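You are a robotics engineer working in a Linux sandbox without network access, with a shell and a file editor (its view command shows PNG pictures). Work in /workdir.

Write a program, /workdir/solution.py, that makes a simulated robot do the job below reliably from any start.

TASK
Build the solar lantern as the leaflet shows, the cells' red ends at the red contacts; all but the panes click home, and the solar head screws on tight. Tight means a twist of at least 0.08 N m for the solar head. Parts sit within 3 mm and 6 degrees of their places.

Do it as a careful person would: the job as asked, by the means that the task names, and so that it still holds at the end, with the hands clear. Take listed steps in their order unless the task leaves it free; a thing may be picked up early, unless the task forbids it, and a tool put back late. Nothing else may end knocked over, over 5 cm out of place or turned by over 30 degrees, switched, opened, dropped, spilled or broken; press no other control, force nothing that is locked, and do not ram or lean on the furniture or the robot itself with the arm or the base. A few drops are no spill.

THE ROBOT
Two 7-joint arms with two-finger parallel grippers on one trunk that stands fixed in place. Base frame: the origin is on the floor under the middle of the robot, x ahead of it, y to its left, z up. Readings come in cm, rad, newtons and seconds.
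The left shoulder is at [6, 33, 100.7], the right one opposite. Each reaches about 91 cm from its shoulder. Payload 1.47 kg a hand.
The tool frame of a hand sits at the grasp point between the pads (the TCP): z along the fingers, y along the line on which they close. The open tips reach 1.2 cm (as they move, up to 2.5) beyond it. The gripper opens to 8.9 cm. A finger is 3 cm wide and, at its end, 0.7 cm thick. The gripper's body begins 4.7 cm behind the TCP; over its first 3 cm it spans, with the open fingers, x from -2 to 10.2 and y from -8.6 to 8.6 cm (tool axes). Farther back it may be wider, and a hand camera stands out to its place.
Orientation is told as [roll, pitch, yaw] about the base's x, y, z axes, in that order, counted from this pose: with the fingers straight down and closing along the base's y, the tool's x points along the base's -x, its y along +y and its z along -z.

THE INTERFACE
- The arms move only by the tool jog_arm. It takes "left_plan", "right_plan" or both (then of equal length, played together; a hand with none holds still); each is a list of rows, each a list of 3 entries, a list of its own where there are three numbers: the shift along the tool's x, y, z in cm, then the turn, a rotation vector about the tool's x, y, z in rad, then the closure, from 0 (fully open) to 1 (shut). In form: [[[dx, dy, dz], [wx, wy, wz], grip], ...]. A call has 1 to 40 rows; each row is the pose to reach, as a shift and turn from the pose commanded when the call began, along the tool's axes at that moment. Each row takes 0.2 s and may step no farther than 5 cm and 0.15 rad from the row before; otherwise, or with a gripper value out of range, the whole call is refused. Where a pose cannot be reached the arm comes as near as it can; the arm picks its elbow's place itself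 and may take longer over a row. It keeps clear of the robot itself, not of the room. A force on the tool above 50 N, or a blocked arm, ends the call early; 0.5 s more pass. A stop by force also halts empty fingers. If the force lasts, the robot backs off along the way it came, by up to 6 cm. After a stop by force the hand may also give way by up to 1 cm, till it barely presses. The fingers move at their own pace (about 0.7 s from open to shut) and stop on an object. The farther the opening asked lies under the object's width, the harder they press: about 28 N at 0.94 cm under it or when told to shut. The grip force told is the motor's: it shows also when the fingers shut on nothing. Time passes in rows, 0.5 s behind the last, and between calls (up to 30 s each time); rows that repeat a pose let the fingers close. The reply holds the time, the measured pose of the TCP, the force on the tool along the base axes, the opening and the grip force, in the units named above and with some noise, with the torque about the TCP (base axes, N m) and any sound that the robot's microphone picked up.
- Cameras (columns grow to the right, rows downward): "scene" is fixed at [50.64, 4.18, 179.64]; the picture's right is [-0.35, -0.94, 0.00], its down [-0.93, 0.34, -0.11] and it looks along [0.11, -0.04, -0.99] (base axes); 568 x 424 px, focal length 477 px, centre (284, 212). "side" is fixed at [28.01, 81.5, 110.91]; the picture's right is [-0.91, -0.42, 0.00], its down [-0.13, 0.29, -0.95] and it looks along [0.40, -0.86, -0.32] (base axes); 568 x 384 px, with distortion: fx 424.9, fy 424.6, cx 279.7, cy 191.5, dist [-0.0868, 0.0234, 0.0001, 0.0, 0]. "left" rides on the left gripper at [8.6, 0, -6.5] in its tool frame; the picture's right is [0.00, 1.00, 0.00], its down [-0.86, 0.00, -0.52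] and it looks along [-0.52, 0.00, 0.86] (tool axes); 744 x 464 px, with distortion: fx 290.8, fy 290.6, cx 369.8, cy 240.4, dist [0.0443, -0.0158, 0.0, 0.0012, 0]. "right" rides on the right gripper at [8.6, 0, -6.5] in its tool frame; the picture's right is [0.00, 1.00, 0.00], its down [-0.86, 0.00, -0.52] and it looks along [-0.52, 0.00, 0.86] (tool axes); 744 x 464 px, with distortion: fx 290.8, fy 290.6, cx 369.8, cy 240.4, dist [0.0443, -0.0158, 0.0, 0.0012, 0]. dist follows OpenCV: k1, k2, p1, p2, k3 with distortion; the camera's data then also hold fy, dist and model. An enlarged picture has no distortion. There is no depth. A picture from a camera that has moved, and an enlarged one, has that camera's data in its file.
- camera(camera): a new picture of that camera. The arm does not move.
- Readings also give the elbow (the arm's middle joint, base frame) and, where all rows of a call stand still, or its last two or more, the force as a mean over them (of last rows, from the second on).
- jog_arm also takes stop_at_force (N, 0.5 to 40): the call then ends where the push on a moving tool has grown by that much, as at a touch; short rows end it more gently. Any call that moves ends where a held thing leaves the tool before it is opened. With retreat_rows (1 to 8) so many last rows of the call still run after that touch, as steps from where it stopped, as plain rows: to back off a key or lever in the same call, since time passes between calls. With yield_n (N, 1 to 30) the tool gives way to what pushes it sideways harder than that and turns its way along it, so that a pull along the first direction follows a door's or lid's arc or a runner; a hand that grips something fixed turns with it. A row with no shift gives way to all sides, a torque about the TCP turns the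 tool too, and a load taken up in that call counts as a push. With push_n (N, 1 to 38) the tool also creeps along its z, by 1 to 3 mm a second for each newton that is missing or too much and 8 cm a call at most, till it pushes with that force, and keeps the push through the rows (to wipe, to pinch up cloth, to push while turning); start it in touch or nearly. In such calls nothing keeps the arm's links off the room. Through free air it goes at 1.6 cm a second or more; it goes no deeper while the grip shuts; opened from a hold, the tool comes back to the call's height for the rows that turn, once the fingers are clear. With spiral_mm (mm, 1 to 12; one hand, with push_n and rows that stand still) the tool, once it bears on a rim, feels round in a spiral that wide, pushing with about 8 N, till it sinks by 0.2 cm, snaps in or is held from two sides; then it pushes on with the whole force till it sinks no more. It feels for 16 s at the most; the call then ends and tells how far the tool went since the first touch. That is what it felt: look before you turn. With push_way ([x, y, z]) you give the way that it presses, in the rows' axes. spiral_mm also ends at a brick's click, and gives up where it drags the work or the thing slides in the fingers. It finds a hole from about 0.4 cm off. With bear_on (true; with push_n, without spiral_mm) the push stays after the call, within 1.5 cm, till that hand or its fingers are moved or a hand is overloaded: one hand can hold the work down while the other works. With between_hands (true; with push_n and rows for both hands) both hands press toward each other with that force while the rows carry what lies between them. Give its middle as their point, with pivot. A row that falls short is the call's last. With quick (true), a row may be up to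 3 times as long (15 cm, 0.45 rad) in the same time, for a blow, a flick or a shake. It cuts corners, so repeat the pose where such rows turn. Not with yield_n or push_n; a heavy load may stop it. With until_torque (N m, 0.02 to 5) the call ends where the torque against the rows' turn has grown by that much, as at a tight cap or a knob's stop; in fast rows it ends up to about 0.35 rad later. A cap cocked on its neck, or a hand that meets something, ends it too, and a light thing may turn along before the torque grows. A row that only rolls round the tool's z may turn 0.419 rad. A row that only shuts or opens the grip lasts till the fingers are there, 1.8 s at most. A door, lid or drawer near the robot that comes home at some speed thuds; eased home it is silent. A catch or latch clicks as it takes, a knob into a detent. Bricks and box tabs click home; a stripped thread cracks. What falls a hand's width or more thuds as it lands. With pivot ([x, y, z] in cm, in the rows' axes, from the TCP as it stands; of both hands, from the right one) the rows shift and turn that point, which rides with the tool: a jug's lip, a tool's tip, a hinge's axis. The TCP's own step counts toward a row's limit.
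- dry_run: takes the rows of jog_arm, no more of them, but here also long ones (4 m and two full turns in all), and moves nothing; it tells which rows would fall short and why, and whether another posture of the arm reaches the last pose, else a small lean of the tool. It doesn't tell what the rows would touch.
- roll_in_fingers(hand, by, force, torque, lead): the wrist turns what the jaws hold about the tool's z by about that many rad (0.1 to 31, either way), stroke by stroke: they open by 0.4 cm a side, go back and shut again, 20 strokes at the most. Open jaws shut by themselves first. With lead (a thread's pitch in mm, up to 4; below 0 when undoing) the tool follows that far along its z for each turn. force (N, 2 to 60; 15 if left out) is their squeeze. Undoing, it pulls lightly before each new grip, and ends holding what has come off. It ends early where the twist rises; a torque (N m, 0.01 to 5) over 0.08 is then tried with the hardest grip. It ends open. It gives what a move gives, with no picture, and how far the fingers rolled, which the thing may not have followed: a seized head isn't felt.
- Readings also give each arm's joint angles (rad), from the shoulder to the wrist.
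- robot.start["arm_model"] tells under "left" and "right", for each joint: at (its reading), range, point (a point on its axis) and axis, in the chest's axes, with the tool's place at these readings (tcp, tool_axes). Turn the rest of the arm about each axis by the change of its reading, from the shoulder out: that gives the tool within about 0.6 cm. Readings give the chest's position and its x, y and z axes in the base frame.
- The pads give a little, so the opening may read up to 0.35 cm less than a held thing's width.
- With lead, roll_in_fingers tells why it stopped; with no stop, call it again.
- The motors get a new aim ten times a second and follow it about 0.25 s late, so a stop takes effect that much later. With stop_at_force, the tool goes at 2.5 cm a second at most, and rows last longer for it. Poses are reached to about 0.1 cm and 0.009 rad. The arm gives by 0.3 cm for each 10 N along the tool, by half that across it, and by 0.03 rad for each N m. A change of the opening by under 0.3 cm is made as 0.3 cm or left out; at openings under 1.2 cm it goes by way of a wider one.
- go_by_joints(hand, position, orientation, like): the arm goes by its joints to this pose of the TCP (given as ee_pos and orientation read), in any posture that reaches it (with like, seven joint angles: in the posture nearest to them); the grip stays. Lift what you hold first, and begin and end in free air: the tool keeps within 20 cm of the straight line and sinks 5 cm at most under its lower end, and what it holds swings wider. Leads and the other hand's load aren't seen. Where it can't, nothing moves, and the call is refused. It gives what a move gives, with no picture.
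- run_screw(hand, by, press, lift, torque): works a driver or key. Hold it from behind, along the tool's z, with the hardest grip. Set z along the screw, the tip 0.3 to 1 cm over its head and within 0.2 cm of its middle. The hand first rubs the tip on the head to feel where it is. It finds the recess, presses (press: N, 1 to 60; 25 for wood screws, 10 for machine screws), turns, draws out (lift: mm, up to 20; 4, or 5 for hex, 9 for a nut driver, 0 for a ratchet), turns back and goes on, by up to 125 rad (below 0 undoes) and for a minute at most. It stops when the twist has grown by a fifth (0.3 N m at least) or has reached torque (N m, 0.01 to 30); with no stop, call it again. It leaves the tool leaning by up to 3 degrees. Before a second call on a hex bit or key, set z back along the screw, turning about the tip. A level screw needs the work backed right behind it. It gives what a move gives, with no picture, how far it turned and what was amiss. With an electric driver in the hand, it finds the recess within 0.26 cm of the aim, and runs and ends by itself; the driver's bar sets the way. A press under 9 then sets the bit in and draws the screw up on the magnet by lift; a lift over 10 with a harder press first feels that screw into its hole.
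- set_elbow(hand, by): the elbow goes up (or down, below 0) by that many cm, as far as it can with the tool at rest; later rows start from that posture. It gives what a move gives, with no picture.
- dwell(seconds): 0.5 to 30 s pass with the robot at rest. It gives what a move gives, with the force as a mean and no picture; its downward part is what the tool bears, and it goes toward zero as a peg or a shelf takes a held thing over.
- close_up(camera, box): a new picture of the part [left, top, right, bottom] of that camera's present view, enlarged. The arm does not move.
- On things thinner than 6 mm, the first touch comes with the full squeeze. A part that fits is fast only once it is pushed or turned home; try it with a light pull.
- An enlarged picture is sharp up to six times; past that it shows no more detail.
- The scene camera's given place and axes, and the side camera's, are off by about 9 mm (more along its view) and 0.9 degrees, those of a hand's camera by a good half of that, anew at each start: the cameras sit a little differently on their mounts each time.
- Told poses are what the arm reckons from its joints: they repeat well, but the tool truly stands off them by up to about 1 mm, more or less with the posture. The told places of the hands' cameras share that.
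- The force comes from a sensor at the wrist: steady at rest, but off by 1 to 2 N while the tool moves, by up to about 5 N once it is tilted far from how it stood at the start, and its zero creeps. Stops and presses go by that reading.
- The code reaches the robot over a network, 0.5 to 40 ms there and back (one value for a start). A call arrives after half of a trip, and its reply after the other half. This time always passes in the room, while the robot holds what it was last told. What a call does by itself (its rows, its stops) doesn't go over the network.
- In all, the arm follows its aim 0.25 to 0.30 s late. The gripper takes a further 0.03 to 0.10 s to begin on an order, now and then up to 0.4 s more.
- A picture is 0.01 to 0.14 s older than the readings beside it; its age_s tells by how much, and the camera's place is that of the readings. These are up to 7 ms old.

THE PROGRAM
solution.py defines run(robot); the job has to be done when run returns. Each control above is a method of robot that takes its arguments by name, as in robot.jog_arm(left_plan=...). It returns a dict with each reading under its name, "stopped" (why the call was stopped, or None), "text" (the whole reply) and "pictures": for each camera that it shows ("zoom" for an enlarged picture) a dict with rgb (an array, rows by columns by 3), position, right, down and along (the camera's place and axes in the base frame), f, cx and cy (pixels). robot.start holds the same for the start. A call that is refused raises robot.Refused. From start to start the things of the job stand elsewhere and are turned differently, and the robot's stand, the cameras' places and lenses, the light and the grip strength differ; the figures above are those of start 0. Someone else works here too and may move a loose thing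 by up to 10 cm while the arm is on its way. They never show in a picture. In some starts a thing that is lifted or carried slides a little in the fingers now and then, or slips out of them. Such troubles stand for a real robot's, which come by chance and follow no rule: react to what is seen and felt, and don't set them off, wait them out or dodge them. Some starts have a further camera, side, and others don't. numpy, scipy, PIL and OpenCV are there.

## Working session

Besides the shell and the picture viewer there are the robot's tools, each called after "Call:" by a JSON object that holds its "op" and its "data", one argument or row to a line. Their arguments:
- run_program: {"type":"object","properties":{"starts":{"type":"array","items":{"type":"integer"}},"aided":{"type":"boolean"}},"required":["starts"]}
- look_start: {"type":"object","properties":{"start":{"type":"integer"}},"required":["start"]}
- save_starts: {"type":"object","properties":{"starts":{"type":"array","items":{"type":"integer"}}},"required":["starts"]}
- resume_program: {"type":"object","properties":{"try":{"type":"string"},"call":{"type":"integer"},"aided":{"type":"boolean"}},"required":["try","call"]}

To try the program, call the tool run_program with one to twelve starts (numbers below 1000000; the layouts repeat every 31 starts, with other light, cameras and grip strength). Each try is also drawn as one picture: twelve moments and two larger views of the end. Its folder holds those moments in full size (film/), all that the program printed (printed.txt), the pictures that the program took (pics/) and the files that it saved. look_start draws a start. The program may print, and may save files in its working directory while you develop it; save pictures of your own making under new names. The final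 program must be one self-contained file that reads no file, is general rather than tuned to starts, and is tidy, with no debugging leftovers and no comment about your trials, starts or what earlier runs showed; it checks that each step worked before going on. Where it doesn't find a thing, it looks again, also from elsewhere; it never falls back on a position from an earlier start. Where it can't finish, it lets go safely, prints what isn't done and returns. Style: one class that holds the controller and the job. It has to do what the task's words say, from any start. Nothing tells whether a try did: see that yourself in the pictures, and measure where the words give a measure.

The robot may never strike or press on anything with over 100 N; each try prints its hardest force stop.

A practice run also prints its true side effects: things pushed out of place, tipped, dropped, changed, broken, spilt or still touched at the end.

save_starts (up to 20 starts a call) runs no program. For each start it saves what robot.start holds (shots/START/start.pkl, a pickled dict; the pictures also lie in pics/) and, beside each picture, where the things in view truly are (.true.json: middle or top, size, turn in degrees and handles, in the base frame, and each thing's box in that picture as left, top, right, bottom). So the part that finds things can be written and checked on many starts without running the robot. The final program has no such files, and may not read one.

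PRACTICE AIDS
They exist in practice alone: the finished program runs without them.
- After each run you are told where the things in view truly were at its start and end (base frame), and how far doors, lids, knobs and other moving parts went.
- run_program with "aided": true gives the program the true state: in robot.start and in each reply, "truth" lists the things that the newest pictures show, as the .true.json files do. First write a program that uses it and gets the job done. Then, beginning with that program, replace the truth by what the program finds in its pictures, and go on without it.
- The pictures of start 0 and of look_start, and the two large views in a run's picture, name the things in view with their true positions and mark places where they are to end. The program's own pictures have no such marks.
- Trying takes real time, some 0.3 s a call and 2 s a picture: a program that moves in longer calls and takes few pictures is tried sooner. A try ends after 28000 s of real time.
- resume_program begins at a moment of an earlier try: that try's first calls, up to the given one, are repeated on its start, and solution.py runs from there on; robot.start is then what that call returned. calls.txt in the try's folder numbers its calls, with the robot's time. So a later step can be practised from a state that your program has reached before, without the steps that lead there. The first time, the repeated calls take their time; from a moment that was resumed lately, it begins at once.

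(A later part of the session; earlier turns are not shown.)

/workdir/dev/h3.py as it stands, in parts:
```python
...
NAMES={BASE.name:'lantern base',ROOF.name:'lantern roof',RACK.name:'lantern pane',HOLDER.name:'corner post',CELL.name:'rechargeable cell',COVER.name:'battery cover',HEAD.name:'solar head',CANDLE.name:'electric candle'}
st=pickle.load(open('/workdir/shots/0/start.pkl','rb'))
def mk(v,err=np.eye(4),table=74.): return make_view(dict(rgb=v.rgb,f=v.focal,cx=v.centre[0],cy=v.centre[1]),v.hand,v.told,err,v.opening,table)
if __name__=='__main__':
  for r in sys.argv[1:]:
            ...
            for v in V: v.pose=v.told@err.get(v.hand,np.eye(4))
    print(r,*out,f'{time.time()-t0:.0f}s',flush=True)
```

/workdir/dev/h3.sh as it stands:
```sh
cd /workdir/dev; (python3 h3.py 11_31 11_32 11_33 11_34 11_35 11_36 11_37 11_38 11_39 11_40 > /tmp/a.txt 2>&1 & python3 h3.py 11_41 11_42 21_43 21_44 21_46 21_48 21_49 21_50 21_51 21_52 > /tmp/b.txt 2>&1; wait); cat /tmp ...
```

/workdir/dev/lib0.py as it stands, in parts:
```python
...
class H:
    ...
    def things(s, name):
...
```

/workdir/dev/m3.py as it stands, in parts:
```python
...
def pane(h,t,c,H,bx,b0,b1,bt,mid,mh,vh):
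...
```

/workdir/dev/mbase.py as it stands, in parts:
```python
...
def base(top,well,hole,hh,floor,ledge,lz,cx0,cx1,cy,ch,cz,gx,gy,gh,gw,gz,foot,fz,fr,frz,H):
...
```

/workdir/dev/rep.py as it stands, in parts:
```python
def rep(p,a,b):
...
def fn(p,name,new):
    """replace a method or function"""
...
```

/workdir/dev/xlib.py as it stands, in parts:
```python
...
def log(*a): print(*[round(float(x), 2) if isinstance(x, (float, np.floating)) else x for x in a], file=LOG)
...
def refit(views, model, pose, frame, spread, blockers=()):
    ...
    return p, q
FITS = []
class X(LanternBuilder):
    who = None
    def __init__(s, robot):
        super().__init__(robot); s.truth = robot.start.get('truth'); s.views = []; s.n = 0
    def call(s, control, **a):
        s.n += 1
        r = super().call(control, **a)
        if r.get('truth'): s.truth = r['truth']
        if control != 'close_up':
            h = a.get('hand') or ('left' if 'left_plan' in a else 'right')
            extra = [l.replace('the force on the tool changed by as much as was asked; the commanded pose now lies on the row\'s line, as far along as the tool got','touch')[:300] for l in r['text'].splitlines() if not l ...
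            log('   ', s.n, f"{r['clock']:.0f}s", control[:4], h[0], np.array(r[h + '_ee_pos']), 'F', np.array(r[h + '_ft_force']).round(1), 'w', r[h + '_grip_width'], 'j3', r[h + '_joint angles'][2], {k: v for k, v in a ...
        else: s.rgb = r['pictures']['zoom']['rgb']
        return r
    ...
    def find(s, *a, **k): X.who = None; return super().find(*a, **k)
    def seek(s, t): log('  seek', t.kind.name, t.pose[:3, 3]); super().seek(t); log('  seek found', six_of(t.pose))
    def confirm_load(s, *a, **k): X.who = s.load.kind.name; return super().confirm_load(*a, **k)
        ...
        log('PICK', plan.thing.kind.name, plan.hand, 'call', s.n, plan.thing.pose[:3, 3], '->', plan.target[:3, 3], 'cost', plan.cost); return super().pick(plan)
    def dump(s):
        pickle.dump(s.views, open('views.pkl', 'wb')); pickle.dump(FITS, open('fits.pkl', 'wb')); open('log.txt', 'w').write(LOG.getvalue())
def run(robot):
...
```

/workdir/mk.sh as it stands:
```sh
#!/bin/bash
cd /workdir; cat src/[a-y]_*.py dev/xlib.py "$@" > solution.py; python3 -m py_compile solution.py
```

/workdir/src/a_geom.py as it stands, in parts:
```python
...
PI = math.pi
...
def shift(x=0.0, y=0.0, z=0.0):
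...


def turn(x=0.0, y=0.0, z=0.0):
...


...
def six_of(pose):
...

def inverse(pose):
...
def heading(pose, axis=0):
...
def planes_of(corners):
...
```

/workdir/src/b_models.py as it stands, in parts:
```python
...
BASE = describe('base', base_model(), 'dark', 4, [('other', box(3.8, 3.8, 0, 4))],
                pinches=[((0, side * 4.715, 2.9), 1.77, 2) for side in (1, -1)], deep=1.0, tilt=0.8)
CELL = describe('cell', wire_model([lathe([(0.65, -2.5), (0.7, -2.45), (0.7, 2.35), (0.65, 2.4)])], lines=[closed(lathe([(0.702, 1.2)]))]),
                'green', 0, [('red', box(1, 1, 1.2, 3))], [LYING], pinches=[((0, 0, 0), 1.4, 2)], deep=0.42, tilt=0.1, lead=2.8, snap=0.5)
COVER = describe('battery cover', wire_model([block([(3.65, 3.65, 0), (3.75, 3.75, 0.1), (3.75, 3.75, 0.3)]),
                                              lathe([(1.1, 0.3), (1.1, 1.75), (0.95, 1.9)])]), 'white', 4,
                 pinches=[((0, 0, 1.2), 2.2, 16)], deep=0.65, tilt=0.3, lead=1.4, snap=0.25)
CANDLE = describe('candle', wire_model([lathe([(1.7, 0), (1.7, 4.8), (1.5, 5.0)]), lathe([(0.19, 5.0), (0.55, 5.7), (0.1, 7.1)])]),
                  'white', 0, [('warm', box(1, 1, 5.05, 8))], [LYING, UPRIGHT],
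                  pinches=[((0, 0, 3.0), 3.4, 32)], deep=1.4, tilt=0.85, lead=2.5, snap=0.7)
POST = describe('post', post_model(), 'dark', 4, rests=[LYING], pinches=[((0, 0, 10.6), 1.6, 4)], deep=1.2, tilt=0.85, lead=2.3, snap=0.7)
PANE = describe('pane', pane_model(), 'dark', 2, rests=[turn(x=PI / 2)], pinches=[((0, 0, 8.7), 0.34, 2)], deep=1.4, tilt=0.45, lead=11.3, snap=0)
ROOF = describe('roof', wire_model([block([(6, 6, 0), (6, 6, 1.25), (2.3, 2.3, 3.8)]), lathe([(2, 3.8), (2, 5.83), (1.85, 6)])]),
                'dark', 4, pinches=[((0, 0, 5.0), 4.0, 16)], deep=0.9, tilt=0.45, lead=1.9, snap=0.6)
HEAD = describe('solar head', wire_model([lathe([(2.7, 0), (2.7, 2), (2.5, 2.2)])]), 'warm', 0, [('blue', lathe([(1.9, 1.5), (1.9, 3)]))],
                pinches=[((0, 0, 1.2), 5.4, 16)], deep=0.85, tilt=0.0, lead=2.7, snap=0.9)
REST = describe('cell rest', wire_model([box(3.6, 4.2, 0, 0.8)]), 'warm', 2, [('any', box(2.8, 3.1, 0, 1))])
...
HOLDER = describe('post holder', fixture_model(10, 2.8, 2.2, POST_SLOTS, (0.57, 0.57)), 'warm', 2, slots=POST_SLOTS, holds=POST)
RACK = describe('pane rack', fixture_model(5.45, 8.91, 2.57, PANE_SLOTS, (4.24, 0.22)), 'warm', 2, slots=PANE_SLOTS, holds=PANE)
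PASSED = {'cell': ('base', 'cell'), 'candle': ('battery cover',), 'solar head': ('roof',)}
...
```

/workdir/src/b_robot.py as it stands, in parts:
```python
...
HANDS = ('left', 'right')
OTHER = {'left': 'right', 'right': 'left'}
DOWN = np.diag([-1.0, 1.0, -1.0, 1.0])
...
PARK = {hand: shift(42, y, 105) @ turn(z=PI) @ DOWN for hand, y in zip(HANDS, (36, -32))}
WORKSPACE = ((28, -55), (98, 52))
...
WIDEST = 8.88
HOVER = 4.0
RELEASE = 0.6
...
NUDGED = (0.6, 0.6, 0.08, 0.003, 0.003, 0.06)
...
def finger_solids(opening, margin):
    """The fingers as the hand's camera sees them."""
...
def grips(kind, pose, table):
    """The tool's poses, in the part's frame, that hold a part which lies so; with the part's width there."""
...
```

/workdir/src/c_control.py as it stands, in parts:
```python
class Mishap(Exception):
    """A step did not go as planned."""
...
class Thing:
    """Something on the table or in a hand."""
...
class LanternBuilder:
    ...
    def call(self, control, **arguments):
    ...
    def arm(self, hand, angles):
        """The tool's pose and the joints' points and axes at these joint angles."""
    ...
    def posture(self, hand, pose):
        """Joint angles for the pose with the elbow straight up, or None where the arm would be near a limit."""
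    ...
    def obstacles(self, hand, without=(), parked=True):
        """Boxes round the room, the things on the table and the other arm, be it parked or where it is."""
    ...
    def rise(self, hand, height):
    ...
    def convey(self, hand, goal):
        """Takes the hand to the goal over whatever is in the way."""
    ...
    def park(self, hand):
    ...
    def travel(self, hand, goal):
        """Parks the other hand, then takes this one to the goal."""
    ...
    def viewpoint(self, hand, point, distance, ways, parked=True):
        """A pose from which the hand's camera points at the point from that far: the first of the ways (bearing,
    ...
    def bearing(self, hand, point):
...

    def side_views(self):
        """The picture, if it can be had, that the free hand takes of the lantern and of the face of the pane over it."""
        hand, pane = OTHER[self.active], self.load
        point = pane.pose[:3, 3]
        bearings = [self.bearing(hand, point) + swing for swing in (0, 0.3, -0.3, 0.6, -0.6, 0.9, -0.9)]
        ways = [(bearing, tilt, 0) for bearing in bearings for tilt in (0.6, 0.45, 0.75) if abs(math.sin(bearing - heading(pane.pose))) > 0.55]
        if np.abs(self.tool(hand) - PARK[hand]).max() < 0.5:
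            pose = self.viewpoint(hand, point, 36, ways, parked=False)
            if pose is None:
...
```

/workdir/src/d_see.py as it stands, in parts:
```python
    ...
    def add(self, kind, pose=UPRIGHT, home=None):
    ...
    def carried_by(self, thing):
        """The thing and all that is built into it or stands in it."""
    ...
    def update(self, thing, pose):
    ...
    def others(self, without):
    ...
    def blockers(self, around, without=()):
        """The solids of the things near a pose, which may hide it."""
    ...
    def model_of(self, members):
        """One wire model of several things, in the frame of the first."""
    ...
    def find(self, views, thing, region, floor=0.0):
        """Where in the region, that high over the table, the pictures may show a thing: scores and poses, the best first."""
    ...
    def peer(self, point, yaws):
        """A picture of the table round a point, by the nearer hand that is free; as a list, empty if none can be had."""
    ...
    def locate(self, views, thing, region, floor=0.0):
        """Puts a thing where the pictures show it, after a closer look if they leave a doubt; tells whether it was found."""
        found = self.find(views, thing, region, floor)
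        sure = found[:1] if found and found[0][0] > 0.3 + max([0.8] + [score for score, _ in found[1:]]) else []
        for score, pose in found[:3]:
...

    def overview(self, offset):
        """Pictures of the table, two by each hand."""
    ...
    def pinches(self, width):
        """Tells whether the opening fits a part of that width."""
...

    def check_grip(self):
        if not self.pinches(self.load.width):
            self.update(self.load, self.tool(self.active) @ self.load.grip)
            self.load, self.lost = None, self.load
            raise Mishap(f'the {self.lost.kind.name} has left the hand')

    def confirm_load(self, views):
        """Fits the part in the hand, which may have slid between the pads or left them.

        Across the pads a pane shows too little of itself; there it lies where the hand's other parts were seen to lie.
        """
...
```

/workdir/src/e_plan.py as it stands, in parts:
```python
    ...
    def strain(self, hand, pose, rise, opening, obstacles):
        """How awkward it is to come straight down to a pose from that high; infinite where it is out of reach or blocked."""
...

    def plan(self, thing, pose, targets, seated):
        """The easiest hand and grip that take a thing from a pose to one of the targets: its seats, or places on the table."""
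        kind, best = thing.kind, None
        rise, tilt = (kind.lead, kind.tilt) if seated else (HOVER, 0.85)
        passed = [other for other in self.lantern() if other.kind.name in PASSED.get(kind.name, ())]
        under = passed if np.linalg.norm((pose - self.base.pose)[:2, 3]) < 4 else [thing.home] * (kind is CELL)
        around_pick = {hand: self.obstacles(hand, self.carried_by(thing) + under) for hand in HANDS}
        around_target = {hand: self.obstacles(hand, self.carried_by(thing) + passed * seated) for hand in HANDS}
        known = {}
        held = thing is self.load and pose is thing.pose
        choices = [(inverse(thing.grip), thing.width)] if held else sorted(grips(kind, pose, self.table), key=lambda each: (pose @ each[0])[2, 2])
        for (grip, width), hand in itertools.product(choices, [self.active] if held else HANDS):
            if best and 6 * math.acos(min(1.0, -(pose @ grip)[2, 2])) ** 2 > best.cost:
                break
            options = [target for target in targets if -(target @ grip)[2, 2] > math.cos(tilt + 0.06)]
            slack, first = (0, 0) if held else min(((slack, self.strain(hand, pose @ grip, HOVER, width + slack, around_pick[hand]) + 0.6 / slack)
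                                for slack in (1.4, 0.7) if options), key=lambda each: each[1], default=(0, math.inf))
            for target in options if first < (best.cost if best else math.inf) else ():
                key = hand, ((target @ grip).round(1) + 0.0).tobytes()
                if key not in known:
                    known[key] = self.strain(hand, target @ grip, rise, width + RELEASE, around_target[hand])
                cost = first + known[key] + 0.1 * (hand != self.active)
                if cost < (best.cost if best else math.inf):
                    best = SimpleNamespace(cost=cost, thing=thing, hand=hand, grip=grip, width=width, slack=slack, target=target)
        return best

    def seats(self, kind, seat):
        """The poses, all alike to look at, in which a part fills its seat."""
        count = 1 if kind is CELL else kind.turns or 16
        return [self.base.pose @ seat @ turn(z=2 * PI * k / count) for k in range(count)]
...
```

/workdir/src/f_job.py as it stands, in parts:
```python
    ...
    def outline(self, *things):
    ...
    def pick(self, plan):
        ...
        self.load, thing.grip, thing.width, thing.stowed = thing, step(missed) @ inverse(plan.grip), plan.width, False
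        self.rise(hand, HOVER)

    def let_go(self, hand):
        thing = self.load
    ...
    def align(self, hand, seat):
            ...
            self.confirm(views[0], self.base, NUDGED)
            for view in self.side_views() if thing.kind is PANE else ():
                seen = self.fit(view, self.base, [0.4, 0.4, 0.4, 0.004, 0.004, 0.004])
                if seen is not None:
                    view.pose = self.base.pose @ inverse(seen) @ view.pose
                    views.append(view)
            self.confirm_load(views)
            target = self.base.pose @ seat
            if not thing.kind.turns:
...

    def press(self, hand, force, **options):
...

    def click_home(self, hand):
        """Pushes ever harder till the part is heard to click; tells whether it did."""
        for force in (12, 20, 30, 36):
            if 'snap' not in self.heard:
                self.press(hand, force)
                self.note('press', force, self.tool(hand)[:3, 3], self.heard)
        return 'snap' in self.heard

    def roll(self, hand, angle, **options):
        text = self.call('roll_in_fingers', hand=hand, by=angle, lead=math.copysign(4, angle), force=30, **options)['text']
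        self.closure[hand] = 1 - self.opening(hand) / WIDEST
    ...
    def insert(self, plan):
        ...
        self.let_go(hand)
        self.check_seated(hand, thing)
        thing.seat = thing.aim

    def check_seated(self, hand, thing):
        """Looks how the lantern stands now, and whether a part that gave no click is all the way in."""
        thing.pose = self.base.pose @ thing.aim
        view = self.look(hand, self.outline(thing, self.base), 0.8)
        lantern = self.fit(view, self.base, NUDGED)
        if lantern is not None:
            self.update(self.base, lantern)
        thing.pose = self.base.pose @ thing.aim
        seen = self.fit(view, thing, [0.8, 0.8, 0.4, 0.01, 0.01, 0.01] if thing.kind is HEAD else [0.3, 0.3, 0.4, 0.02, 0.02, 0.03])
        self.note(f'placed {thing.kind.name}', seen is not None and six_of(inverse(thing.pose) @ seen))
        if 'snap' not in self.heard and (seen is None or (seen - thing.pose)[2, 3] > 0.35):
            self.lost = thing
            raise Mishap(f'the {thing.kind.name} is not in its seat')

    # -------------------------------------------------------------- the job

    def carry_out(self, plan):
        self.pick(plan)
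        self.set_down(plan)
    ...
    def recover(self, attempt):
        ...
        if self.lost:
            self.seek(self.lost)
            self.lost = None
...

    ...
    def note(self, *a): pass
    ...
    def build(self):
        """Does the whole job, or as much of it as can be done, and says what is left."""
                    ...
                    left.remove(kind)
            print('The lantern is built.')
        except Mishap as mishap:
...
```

```bash
cd /workdir && grep -B9 -A6 "push pane" runs/022_*/log.txt | cut -d/ -f2- | cut -c5-150 | sed 's/log.txt//'; python3 - <<'EOF'
import sys; sys.path.insert(0,'dev')
from rep import *
P='src/b_models.py'
rep(P,"pinches=[((0, 0, 5.0), 4.0, 16)]","pinches=[((0, 0, 5.0), 4.0, 12)]")
rep(P,"tilt=0.85, lead=2.5, snap=0.7)","tilt=0.85, lead=2.5, snap=1.0)")
P='src/c_control.py'
fn(P,'swing','''
    def swing(self, hand, pose, angles, splits=2):
        """Goes to the pose by the joints, in two halves if it is refused in one go."""
        try:
            stopped = self.call('go_by_joints', hand=hand, position=pose[:3, 3].tolist(), like=angles.tolist(),
                                orientation=Rotation.from_matrix((pose @ DOWN)[:3, :3]).as_euler('xyz').tolist())['stopped']
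        except Mishap:
            if not splits:
                raise
            self.note('split swing', self.reading(hand, 'joint angles'), angles)
            halfway = (self.reading(hand, 'joint angles') + angles) / 2
            self.swing(hand, self.arm(hand, halfway)[0], halfway, splits - 1)
            return self.swing(hand, pose, angles, splits - 1)
        if stopped:
            raise Mishap(stopped)
''')
fn(P,'side_views','''
    def side_views(self, pane):
        """The picture, if it can be had, that the free hand takes of the lantern and of the face of a pane in or over it.

        The camera's pose is corrected so that the picture agrees with where the lantern is known to be.
        """
        hand, point = OTHER[self.active], pane.pose[:3, 3]
        bearings = [self.bearing(hand, point) + swing for swing in (0, 0.3, -0.3, 0.6, -0.6, 0.9, -0.9)]
        ways = [(bearing, tilt, 0) for bearing in bearings for tilt in (0.6, 0.45, 0.75) if abs(math.sin(bearing - heading(pane.pose))) > 0.55]
        if np.abs(self.tool(hand) - PARK[hand]).max() < 0.5:
            pose = self.viewpoint(hand, point, 36, ways, parked=False)
            if pose is None:
                return []
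            self.convey(hand, pose)
        view = self.look(hand, self.outline(pane, self.base), 1.5)
        view.blockers.append(([planes_of(solid) for solid in finger_solids(self.opening(self.active), 0.15)], self.tool(self.active)))
        seen = self.fit(view, self.base, [0.4, 0.4, 0.4, 0.004, 0.004, 0.004])
        if seen is None:
            return []
        view.pose = self.base.pose @ inverse(seen) @ view.pose
        return [view]
''')
P='src/d_see.py'
rep(P,"        found = self.find(views, thing, region, floor)\n","        found = self.find(views, thing, region, floor) if views else []\n")
fn(P,'check_grip','''
    def check_grip(self):
        """A part that is no longer between the pads is lost, somewhere under the hand."""
        load = self.load
        if not self.pinches(load.width):
            self.update(load, self.tool(self.active) @ load.grip)
            self.update(load, shift(z=self.table - self.outline(load)[:, 2].min()) @ load.pose)
            self.load, self.lost = None, load
            raise Mishap(f'the {load.kind.name} has left the hand')
''')
fn(P,'fit','''
    def fit(self, view, thing, spread, least=0.45):
        """The pose of a thing, with what is built into it, near where it should be; None if it is not there."""
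        members = self.lantern() if thing is self.base else [thing]
        centre = (thing.pose @ thing.kind.box)[:3, 3]
        frame = thing.pose if abs(thing.pose[2, 2]) > 0.9 else shift(*centre) @ turn(z=heading(thing.pose, 2))
        pose, support = refit([view], self.model_of(members), thing.pose, frame, spread, self.blockers(thing.pose, members))
        return pose if support > least else None
''')
fn(P,'lodged','''
    def lodged(self, view, thing):
        """Looks for a thing in the free slots of its fixture, on the seat that it was bound for and where it was last
        known to be; tells whether it is in one of these places."""
        slots = [thing.home.pose @ slot for slot in thing.home.kind.slots] if thing.home else []
        filled = [other.pose[:3, 3] for other in self.others([thing])]
        places = [(pose, [0.15, 0.15, 0.1, 0.04, 0.04, 0.03], True) for pose in slots if np.linalg.norm(filled - pose[:3, 3], axis=1).min() > 1]
        if thing.aim is not None:
            places.append((shift(z=thing.kind.snap) @ self.base.pose @ thing.aim, [0.6, 0.6, 0.6, 0.15, 0.15, 0.15], False))
        if not slots:
            places.append((thing.pose, [2, 2, 0.1, 0.005, 0.005, 0.3], False))
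        last = thing.pose
        for pose, spread, stowed in places:
            self.update(thing, pose)
            seen = self.fit(view, thing, spread, 0.6)
            if seen is not None:
                self.update(thing, seen)
                thing.stowed = stowed
                return True
        self.update(thing, last)
        return False
''')
fn(P,'seek','''
    def seek(self, thing, attempt):
        """Finds a thing that is not where it should be: near there first, from several sides, then all over the table."""
        point, floor = thing.pose[:2, 3], 0.25 * (thing.kind is CELL)
        thing.stowed = False
        for yaws in np.roll([(PI, 2.2, -2.2), (1.2, 2.0, 0.6), (-1.2, -2.0, -0.6)], -attempt, axis=0):
            views = self.peer(point, yaws)
            if views and thing.kind in (POST, PANE) and self.fit(views[0], thing.home, NUDGED) is None:
                self.locate(views, thing.home, (point - 25, point + 25))
            if views and (self.lodged(views[0], thing) or self.locate(views, thing, (point - 20, point + 20), floor)):
                return
        if not any(self.locate(self.overview(offset), thing, WORKSPACE, floor) for offset in (0, 12)):
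            raise Mishap(f'the {thing.kind.name} is not to be seen')
''')
P='src/e_plan.py'
fn(P,'plan','''
    def plan(self, thing, pose, targets, seated):
        """The easiest hand and grip that take a thing from a pose to one of the targets: its seats, or places on the table."""
        kind, members, best = thing.kind, self.carried_by(thing), None
        lead, tilt = (kind.lead, kind.tilt) if seated else (HOVER, 0.85)
        passed = [other for other in self.lantern() if other.kind.name in PASSED.get(kind.name, ())]
        in_lantern = thing is not self.base and np.linalg.norm((pose - self.base.pose)[:2, 3]) < 7
        lift, under = (max(kind.lead, HOVER), passed) if in_lantern else (HOVER, [thing.home] * (kind is CELL))
        around_pick = {hand: self.obstacles(hand, members + under) for hand in HANDS}
        around_target = {hand: self.obstacles(hand, members + passed * seated) for hand in HANDS}
        known = {}
        held = thing is self.load and pose is thing.pose
        choices = [(inverse(thing.grip), thing.width)] if held else sorted(grips(kind, pose, self.table), key=lambda each: (pose @ each[0])[2, 2])
        for (grip, width), hand in itertools.product(choices, [self.active] if held else HANDS):
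            if best and 6 * math.acos(min(1.0, -(pose @ grip)[2, 2])) ** 2 > best.cost:
                break
            options = [target for target in targets if -(target @ grip)[2, 2] > math.cos(tilt + 0.06)]
            picks = [(self.strain(hand, pose @ grip, lift, width + slack, around_pick[hand]) + 0.6 / slack, slack)
                     for slack in (1.4, 0.7) if options and not held]
            first, slack = min(picks, default=(0, 0))
            for target in options if first < (best.cost if best else math.inf) else ():
                key = hand, ((target @ grip).round(1) + 0.0).tobytes()
                if key not in known:
                    known[key] = self.strain(hand, target @ grip, lead, width + RELEASE, around_target[hand])
                cost = first + known[key] + 0.1 * (hand != self.active)
                if cost < (best.cost if best else math.inf):
                    best = SimpleNamespace(cost=cost, thing=thing, hand=hand, grip=grip, width=width, slack=slack, lift=lift, target=target)
        return best
''')
P='src/f_job.py'
rep(P,"        self.rise(hand, HOVER)\n\n    def let_go","        self.rise(hand, plan.lift)\n\n    def let_go")
rep(P,'''            for view in self.side_views() if thing.kind is PANE else ():
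                seen = self.fit(view, self.base, [0.4, 0.4, 0.4, 0.004, 0.004, 0.004])
                if seen is not None:
                    view.pose = self.base.pose @ inverse(seen) @ view.pose
                    views.append(view)
            self.confirm_load(views)
''','''            self.confirm_load(views + (self.side_views(thing) if thing.kind is PANE else []))
''')
fn(P,'click_home','''
    def click_home(self, hand):
        """Pushes the part home, ever harder till it has been heard to click; tells whether it did."""
        for force in (20, 30, 36):
            self.press(hand, force)
            self.note('press', force, self.tool(hand)[:3, 3], self.heard)
            if 'snap' in self.heard:
                return True
        return False
''')
fn(P,'check_seated','''
    def check_seated(self, hand, thing):
        """Looks how the lantern stands now, and whether a part that gave no click is all the way in."""
        thing.pose = self.base.pose @ thing.aim
        view = self.look(hand, self.outline(thing, self.base), 0.8)
        lantern = self.fit(view, self.base, NUDGED)
        if lantern is not None:
            self.update(self.base, lantern)
        thing.pose = self.base.pose @ thing.aim
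        if 'snap' not in self.heard:
            view = next(iter(self.side_views(thing)), view) if thing.kind is PANE else view
            play = 0.8 if thing.kind is HEAD else 0.002
            seen = self.fit(view, thing, [play, play, 1.0, 0.001, 0.001, 0.001])
            self.note(f'placed {thing.kind.name}', seen is not None and six_of(inverse(thing.pose) @ seen))
            if seen is None or (seen - thing.pose)[2, 3] > 0.3:
                self.lost = thing
                raise Mishap(f'the {thing.kind.name} is not in its seat')
''')
rep(P,"self.seek(self.lost)","self.seek(self.lost, attempt - 1)")
P='dev/xlib.py'
rep(P,"def seek(s, t): log('  seek', t.kind.name, t.pose[:3, 3]); super().seek(t);","def seek(s, t, a): log('  seek', t.kind.name, t.pose[:3, 3]); super().seek(t, a);")
rep(P,"    def dump(s):\n","""    def persist(s, action, *a):
        STATES[s.n] = s.state(); log('STEP', s.n, action.__name__, a[0].name if a else ''); return super().persist(action, *a)
    def state(s):
        ix = lambda t: None if t is None else s.things.index(t)
        return copy.deepcopy(dict(things=[(t.kind.name, t.pose, ix(t.home), t.stowed, t.seat, t.aim) for t in s.things], **{k: getattr(s, k) for k in ('closure', 'mount_error', 'reading_error', 'pad_offsets', 'table', 'front', 'room', 'unknown', 'active')}))
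    def restore(s, run, n):
        S = dict(pickle.load(open(f'/workdir/runs/{run}/states.pkl', 'rb'))[n]); T = S.pop('things'); vars(s).update(S)
        s.things = [Thing(KINDS[k], p, None, st, se, aim=a) for k, p, h, st, se, a in T]
        for t, r in zip(s.things, T): t.home = None if r[2] is None else s.things[r[2]]
        s.base = s.things[0]
    def dump(s):
        pickle.dump(STATES, open('states.pkl', 'wb'))
""")
rep(P,"FITS = []\n","FITS = []\nSTATES = {}\nimport copy\nKINDS = {k.name: k for k in (BASE, CELL, COVER, CANDLE, POST, PANE, ROOF, HEAD, REST, HOLDER, RACK)}\n")
EOF
for d in runs/02[12]_start*; do n=${d##*start}; [ -f $d/world.pkl ] && case $n in 44|50|52) ;; *) cp $d/world.pkl dev/worlds/$((n%31)).pkl;; esac; done; ls dev/worlds | sort -n | tr '\n' ' '
cat > dev/fake.py <<'EOF'
"""kinematic planner test on the true layouts"""
import sys, glob, pickle, time, traceback
sys.path.insert(0,'/workdir/dev')
exec(compile(''.join(open(f).read() for f in sorted(glob.glob('/workdir/src/[a-y]_*.py'))),'all','exec'))
np.set_printoptions(precision=2,suppress=True,linewidth=200)
K={k.name:k for k in (BASE,CELL,COVER,CANDLE,POST,PANE,ROOF,HEAD,REST,HOLDER,RACK)}
class R:
    class Refused(Exception): pass
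class F(LanternBuilder):
    def __init__(s,start):
        r=R(); r.start=start; super().__init__(r); s.q={h:np.array(start[h+'_joint angles']) for h in HANDS}; s.w=dict.fromkeys(HANDS,WIDEST); s.log=[]
    def reading(s,h,n): return s.q[h]
    def tool(s,h): return s.arm(h,s.q[h])[0]
    def opening(s,h): return round(s.w[h],2)
    def fingers(s,h,w): s.w[h]=min(w,WIDEST)
    def glide(s,h,g,*a,**k):
        q=s.posture(h,g)
        if q is None: raise Mishap('glide unreachable')
        s.q[h]=q
    def swing(s,h,p,q): s.q[h]=q
    def persist(s,a,*r): return a(*r)
    def withdraw(s):
        for h in HANDS: s.park(h)
    def pick(s,p):
        s.fingers(p.hand,p.width+p.slack); s.travel(p.hand,shift(z=HOVER)@p.thing.pose@p.grip); s.w[p.hand]=p.width
        s.load,p.thing.grip,p.thing.stowed,p.thing.width=p.thing,inverse(p.grip),False,p.width
        t=lambda T: math.acos(min(1,-(T@p.grip)[2,2]))
        s.log.append(f"{p.thing.kind.name[-4:]}{p.hand[0].upper()}"+(f"{t(p.thing.pose):.1f}/{t(p.target):.1f}" if t(p.thing.pose)+t(p.target)>.05 else '')+(f"[{p.cost:.1f}]" if p.cost>2.5 else ''))
    def set_down(s,p):
        s.travel(p.hand,shift(z=HOVER)@p.target@p.grip); s.update(p.thing,p.target); s.load=None; s.log[-1]+=f">({p.target[0,3]:.0f},{p.target[1,3]:.0f})"
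    def look(s,*a): raise StopIteration
    def insert(s,p):
        s.travel(p.hand,shift(z=p.thing.kind.lead)@p.target@p.grip); s.update(p.thing,shift(z=p.thing.kind.lead)@p.target)
        if p.thing.kind is PANE:
            try: s.side_views(p.thing); s.log.append('noside')
            except StopIteration: pass
        s.glide(p.hand,p.target@p.grip); s.let_go(p.hand); p.thing.pose=p.target; p.thing.seat=inverse(s.base.pose)@p.target
    def world(s,D):
        s.room=D['room']; s.front=D['front']; s.unknown=[]
        for n,p,f in D['things']: s.add(K[n],p)
        for t,(n,p,f) in zip(s.things,D['things']):
            t.home=None if f is None else s.things[f]; t.stowed=f is not None and n!='cell'
            if n=='cell': t.home=[o for o in s.things if o.kind is REST][0]
        s.base=s.things[0]; s.base.seat=np.eye(4)
    def survey(s):
        s.world(s.data)
        for h in HANDS: s.q[h]=s.posture(h,PARK[h])
if __name__=='__main__':
    st=pickle.load(open('/workdir/shots/0/start.pkl','rb'))
    import io
    for n in sys.argv[1:]:
        f=F(st); f.data=pickle.load(open(f'/workdir/dev/worlds/{n}.pkl','rb')); t0=time.time()
        with contextlib.redirect_stdout(io.StringIO()) as o: f.build()
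        print(n,f"({f.data['things'][0][1][0,3]:.0f},{f.data['things'][0][1][1,3]:.0f})",*[l for l in f.log if len(l)>5],o.getvalue().strip().replace('The lantern is built.','')[:70],f'{time.time()-t0:.0f}s',flush=True)
EOF
dev/fk.sh $(ls dev/worlds | sed 's/.pkl//' | sort -n) | sed 's/\[[0-9.]*\]//g'
```

```text
start59/-    325 588s jog_ r [53.58 -4.61 98.92] F [-0.1 -0.4 -0.2] w 0.28 j3 -0.0  
start59/-      fit base [74] [ 0.02  0.03 -0.02  0.   -0.   -0.  ] 0.82
start59/-      fit base [75] [ 0.21  0.23 -0.08  0.    0.01 -0.  ] 0.78
start59/-      fit pane [74, 75] [ 0.02  0.    0.01 -0.   -0.    0.  ] 0.66
start59/-      fit pane [74, 75] [ 0.02  0.    0.01 -0.   -0.    0.  ] 0.66
start59/-  align pane [0.01 0.02 0.   0.   0.   0.01]
start59/-    328 600s jog_ r [53.62 -4.65 90.12] F [-0.8  0.1  0.2] w 0.28 j3 0.01 {'stop_at_force': 4} ['stopped in row 32 (right hand): t
start59/-  touch pane [ 0.05 -0.02  2.5 ]
start59/-    329 603s jog_ r [53.6  -4.63 87.67] F [-3.7 -1.4  5.6] w 0.28 j3 0.01 {'stop_at_force': 10, 'yield_n': 2} 
start59/:  push pane [0.03 0.   0.05]
start59/-    330 605s jog_ r [53.59 -4.64 87.67] F [ 0.2 -0.4  0.3] w 1.0 j3 0.01  
start59/-    331 606s jog_ r [53.61 -4.61 91.71] F [ 0.  -0.1 -0.2] w 1.0 j3 0.01  
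start59/-      fit base [76] [-0.07 -0.02  0.02  0.    0.    0.  ] 0.76
start59/-      fit pane [76] [-0.03 -0.    0.06  0.    0.   -0.01] 0.88
start59/-  placed pane [-0.03 -0.    0.06  0.    0.   -0.01]
start59/-PICK roof left call 332 [69.06 29.57 74.44] -> [58.07 -4.77 87.56] cost 0.95
0.pkl 1.pkl 2.pkl 3.pkl 4.pkl 5.pkl 6.pkl 7.pkl 8.pkl 9.pkl 10.pkl 11.pkl 12.pkl 15.pkl 17.pkl 20.pkl 22.pkl 23.pkl 24.pkl 25.pkl 26.pkl 27.pkl 28.pkl 29.pkl 30.pkl 0 (79,-5) overL>(59,14) baseR0.3/0.3>(59,-1) ndleR0.2/0.2>(58,10) ndleL0.8/0.8  22s
1 (68,3) overL>(68,45) baseL>(56,0) ndleR>(65,-17) ndleR0.8/0.8  23s
2 (69,-10) overL>(60,33) baseR>(59,-7) ndleR0.8/0.8 paneR0.1/0.1 roofL0.1/0.1  12s
3 (72,-3) ndleL>(59,26) baseR>(56,-8) ndleR0.8/0.8  20s
4 (66,5) overR>(49,-15) baseL>(56,0) ndleL0.8/0.8 postR0.2/0.2  14s
5 (73,-7) overL>(60,36) baseR>(59,-4) ndleL0.2/0.2>(61,31) ndleL0.9/0.8  22s
6 (65,-8) baseR>(58,-6) ndleL0.8/0.8  15s
7 (68,-7) overL>(49,31) baseR>(58,-6) ndleL0.8/0.8  16s
8 (58,-2) ndleR0.2/0.2>(57,8) ndleL0.8/0.8  22s
9 (68,8) overL>(54,35) ndleL>(65,26) baseL>(54,0) ndleL0.8/0.8 postR0.1/0.1  15s
10 (62,-6) baseR>(58,-6) ndleL>(44,9) ndleR0.8/0.8  21s
11 (55,1) ndleR0.8/0.8  19s
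12 (52,-9) ndleR0.8/0.8 postR0.3/0.3 postR0.2/0.2  18s
15 (68,2) overL>(67,38) baseL>(57,-1) ndleL0.8/0.8 postR0.1/0.1 paneR0.1/0.1  18s
17 (69,3) overL>(66,19) baseL>(57,-2) ndleL0.2/0.2>(69,17) ndleL0.8/0.8  17s
20 (71,8) overL>(65,45) baseL>(58,-3) ndleR0.3/0.3>(66,18) ndleR0.8/0.8  21s
22 (58,2) baseL>(56,1) ndleL0.8/0.8 postR0.2/0.2 postR0.1/0.1 Stopped: there is no clear way for the arm. Not built in: post, post,  9s
23 (69,0) overL>(66,17) baseL>(58,-4) ndleR0.3/0.3>(65,20) ndleR0.8/0.8 roofL0.5/0.5  19s
24 (65,3) ndleL>(69,13) baseL>(58,-3) ndleR0.9/0.8  16s
25 (66,-3) baseR>(59,-5) ndleL0.9/0.8 roofL0.2/0.2  12s
26 (64,-4) overR>(49,-16) baseR>(59,-2) ndleR>(46,-18) ndleL0.8/0.8 postR0.1/0.1  26s
27 (63,2) baseL>(57,-2) ndleL0.8/0.8 postR0.1/0.1  15s
28 (69,-7) overL>(50,28) baseR>(58,-6) ndleR0.8/0.8 postR0.1/0.1  19s
29 (79,4) overL>(67,43) baseL0.3/0.3>(63,0) ndleR0.4/0.4>(59,27) ndleL0.9/0.8 postR0.2/0.2 paneR0.2/0.2 paneR0.1/0.1  18s
30 (68,-1) overL>(51,22) baseL>(58,-3) ndleR0.3/0.3>(42,-5) ndleL0.8/0.8  22s
```

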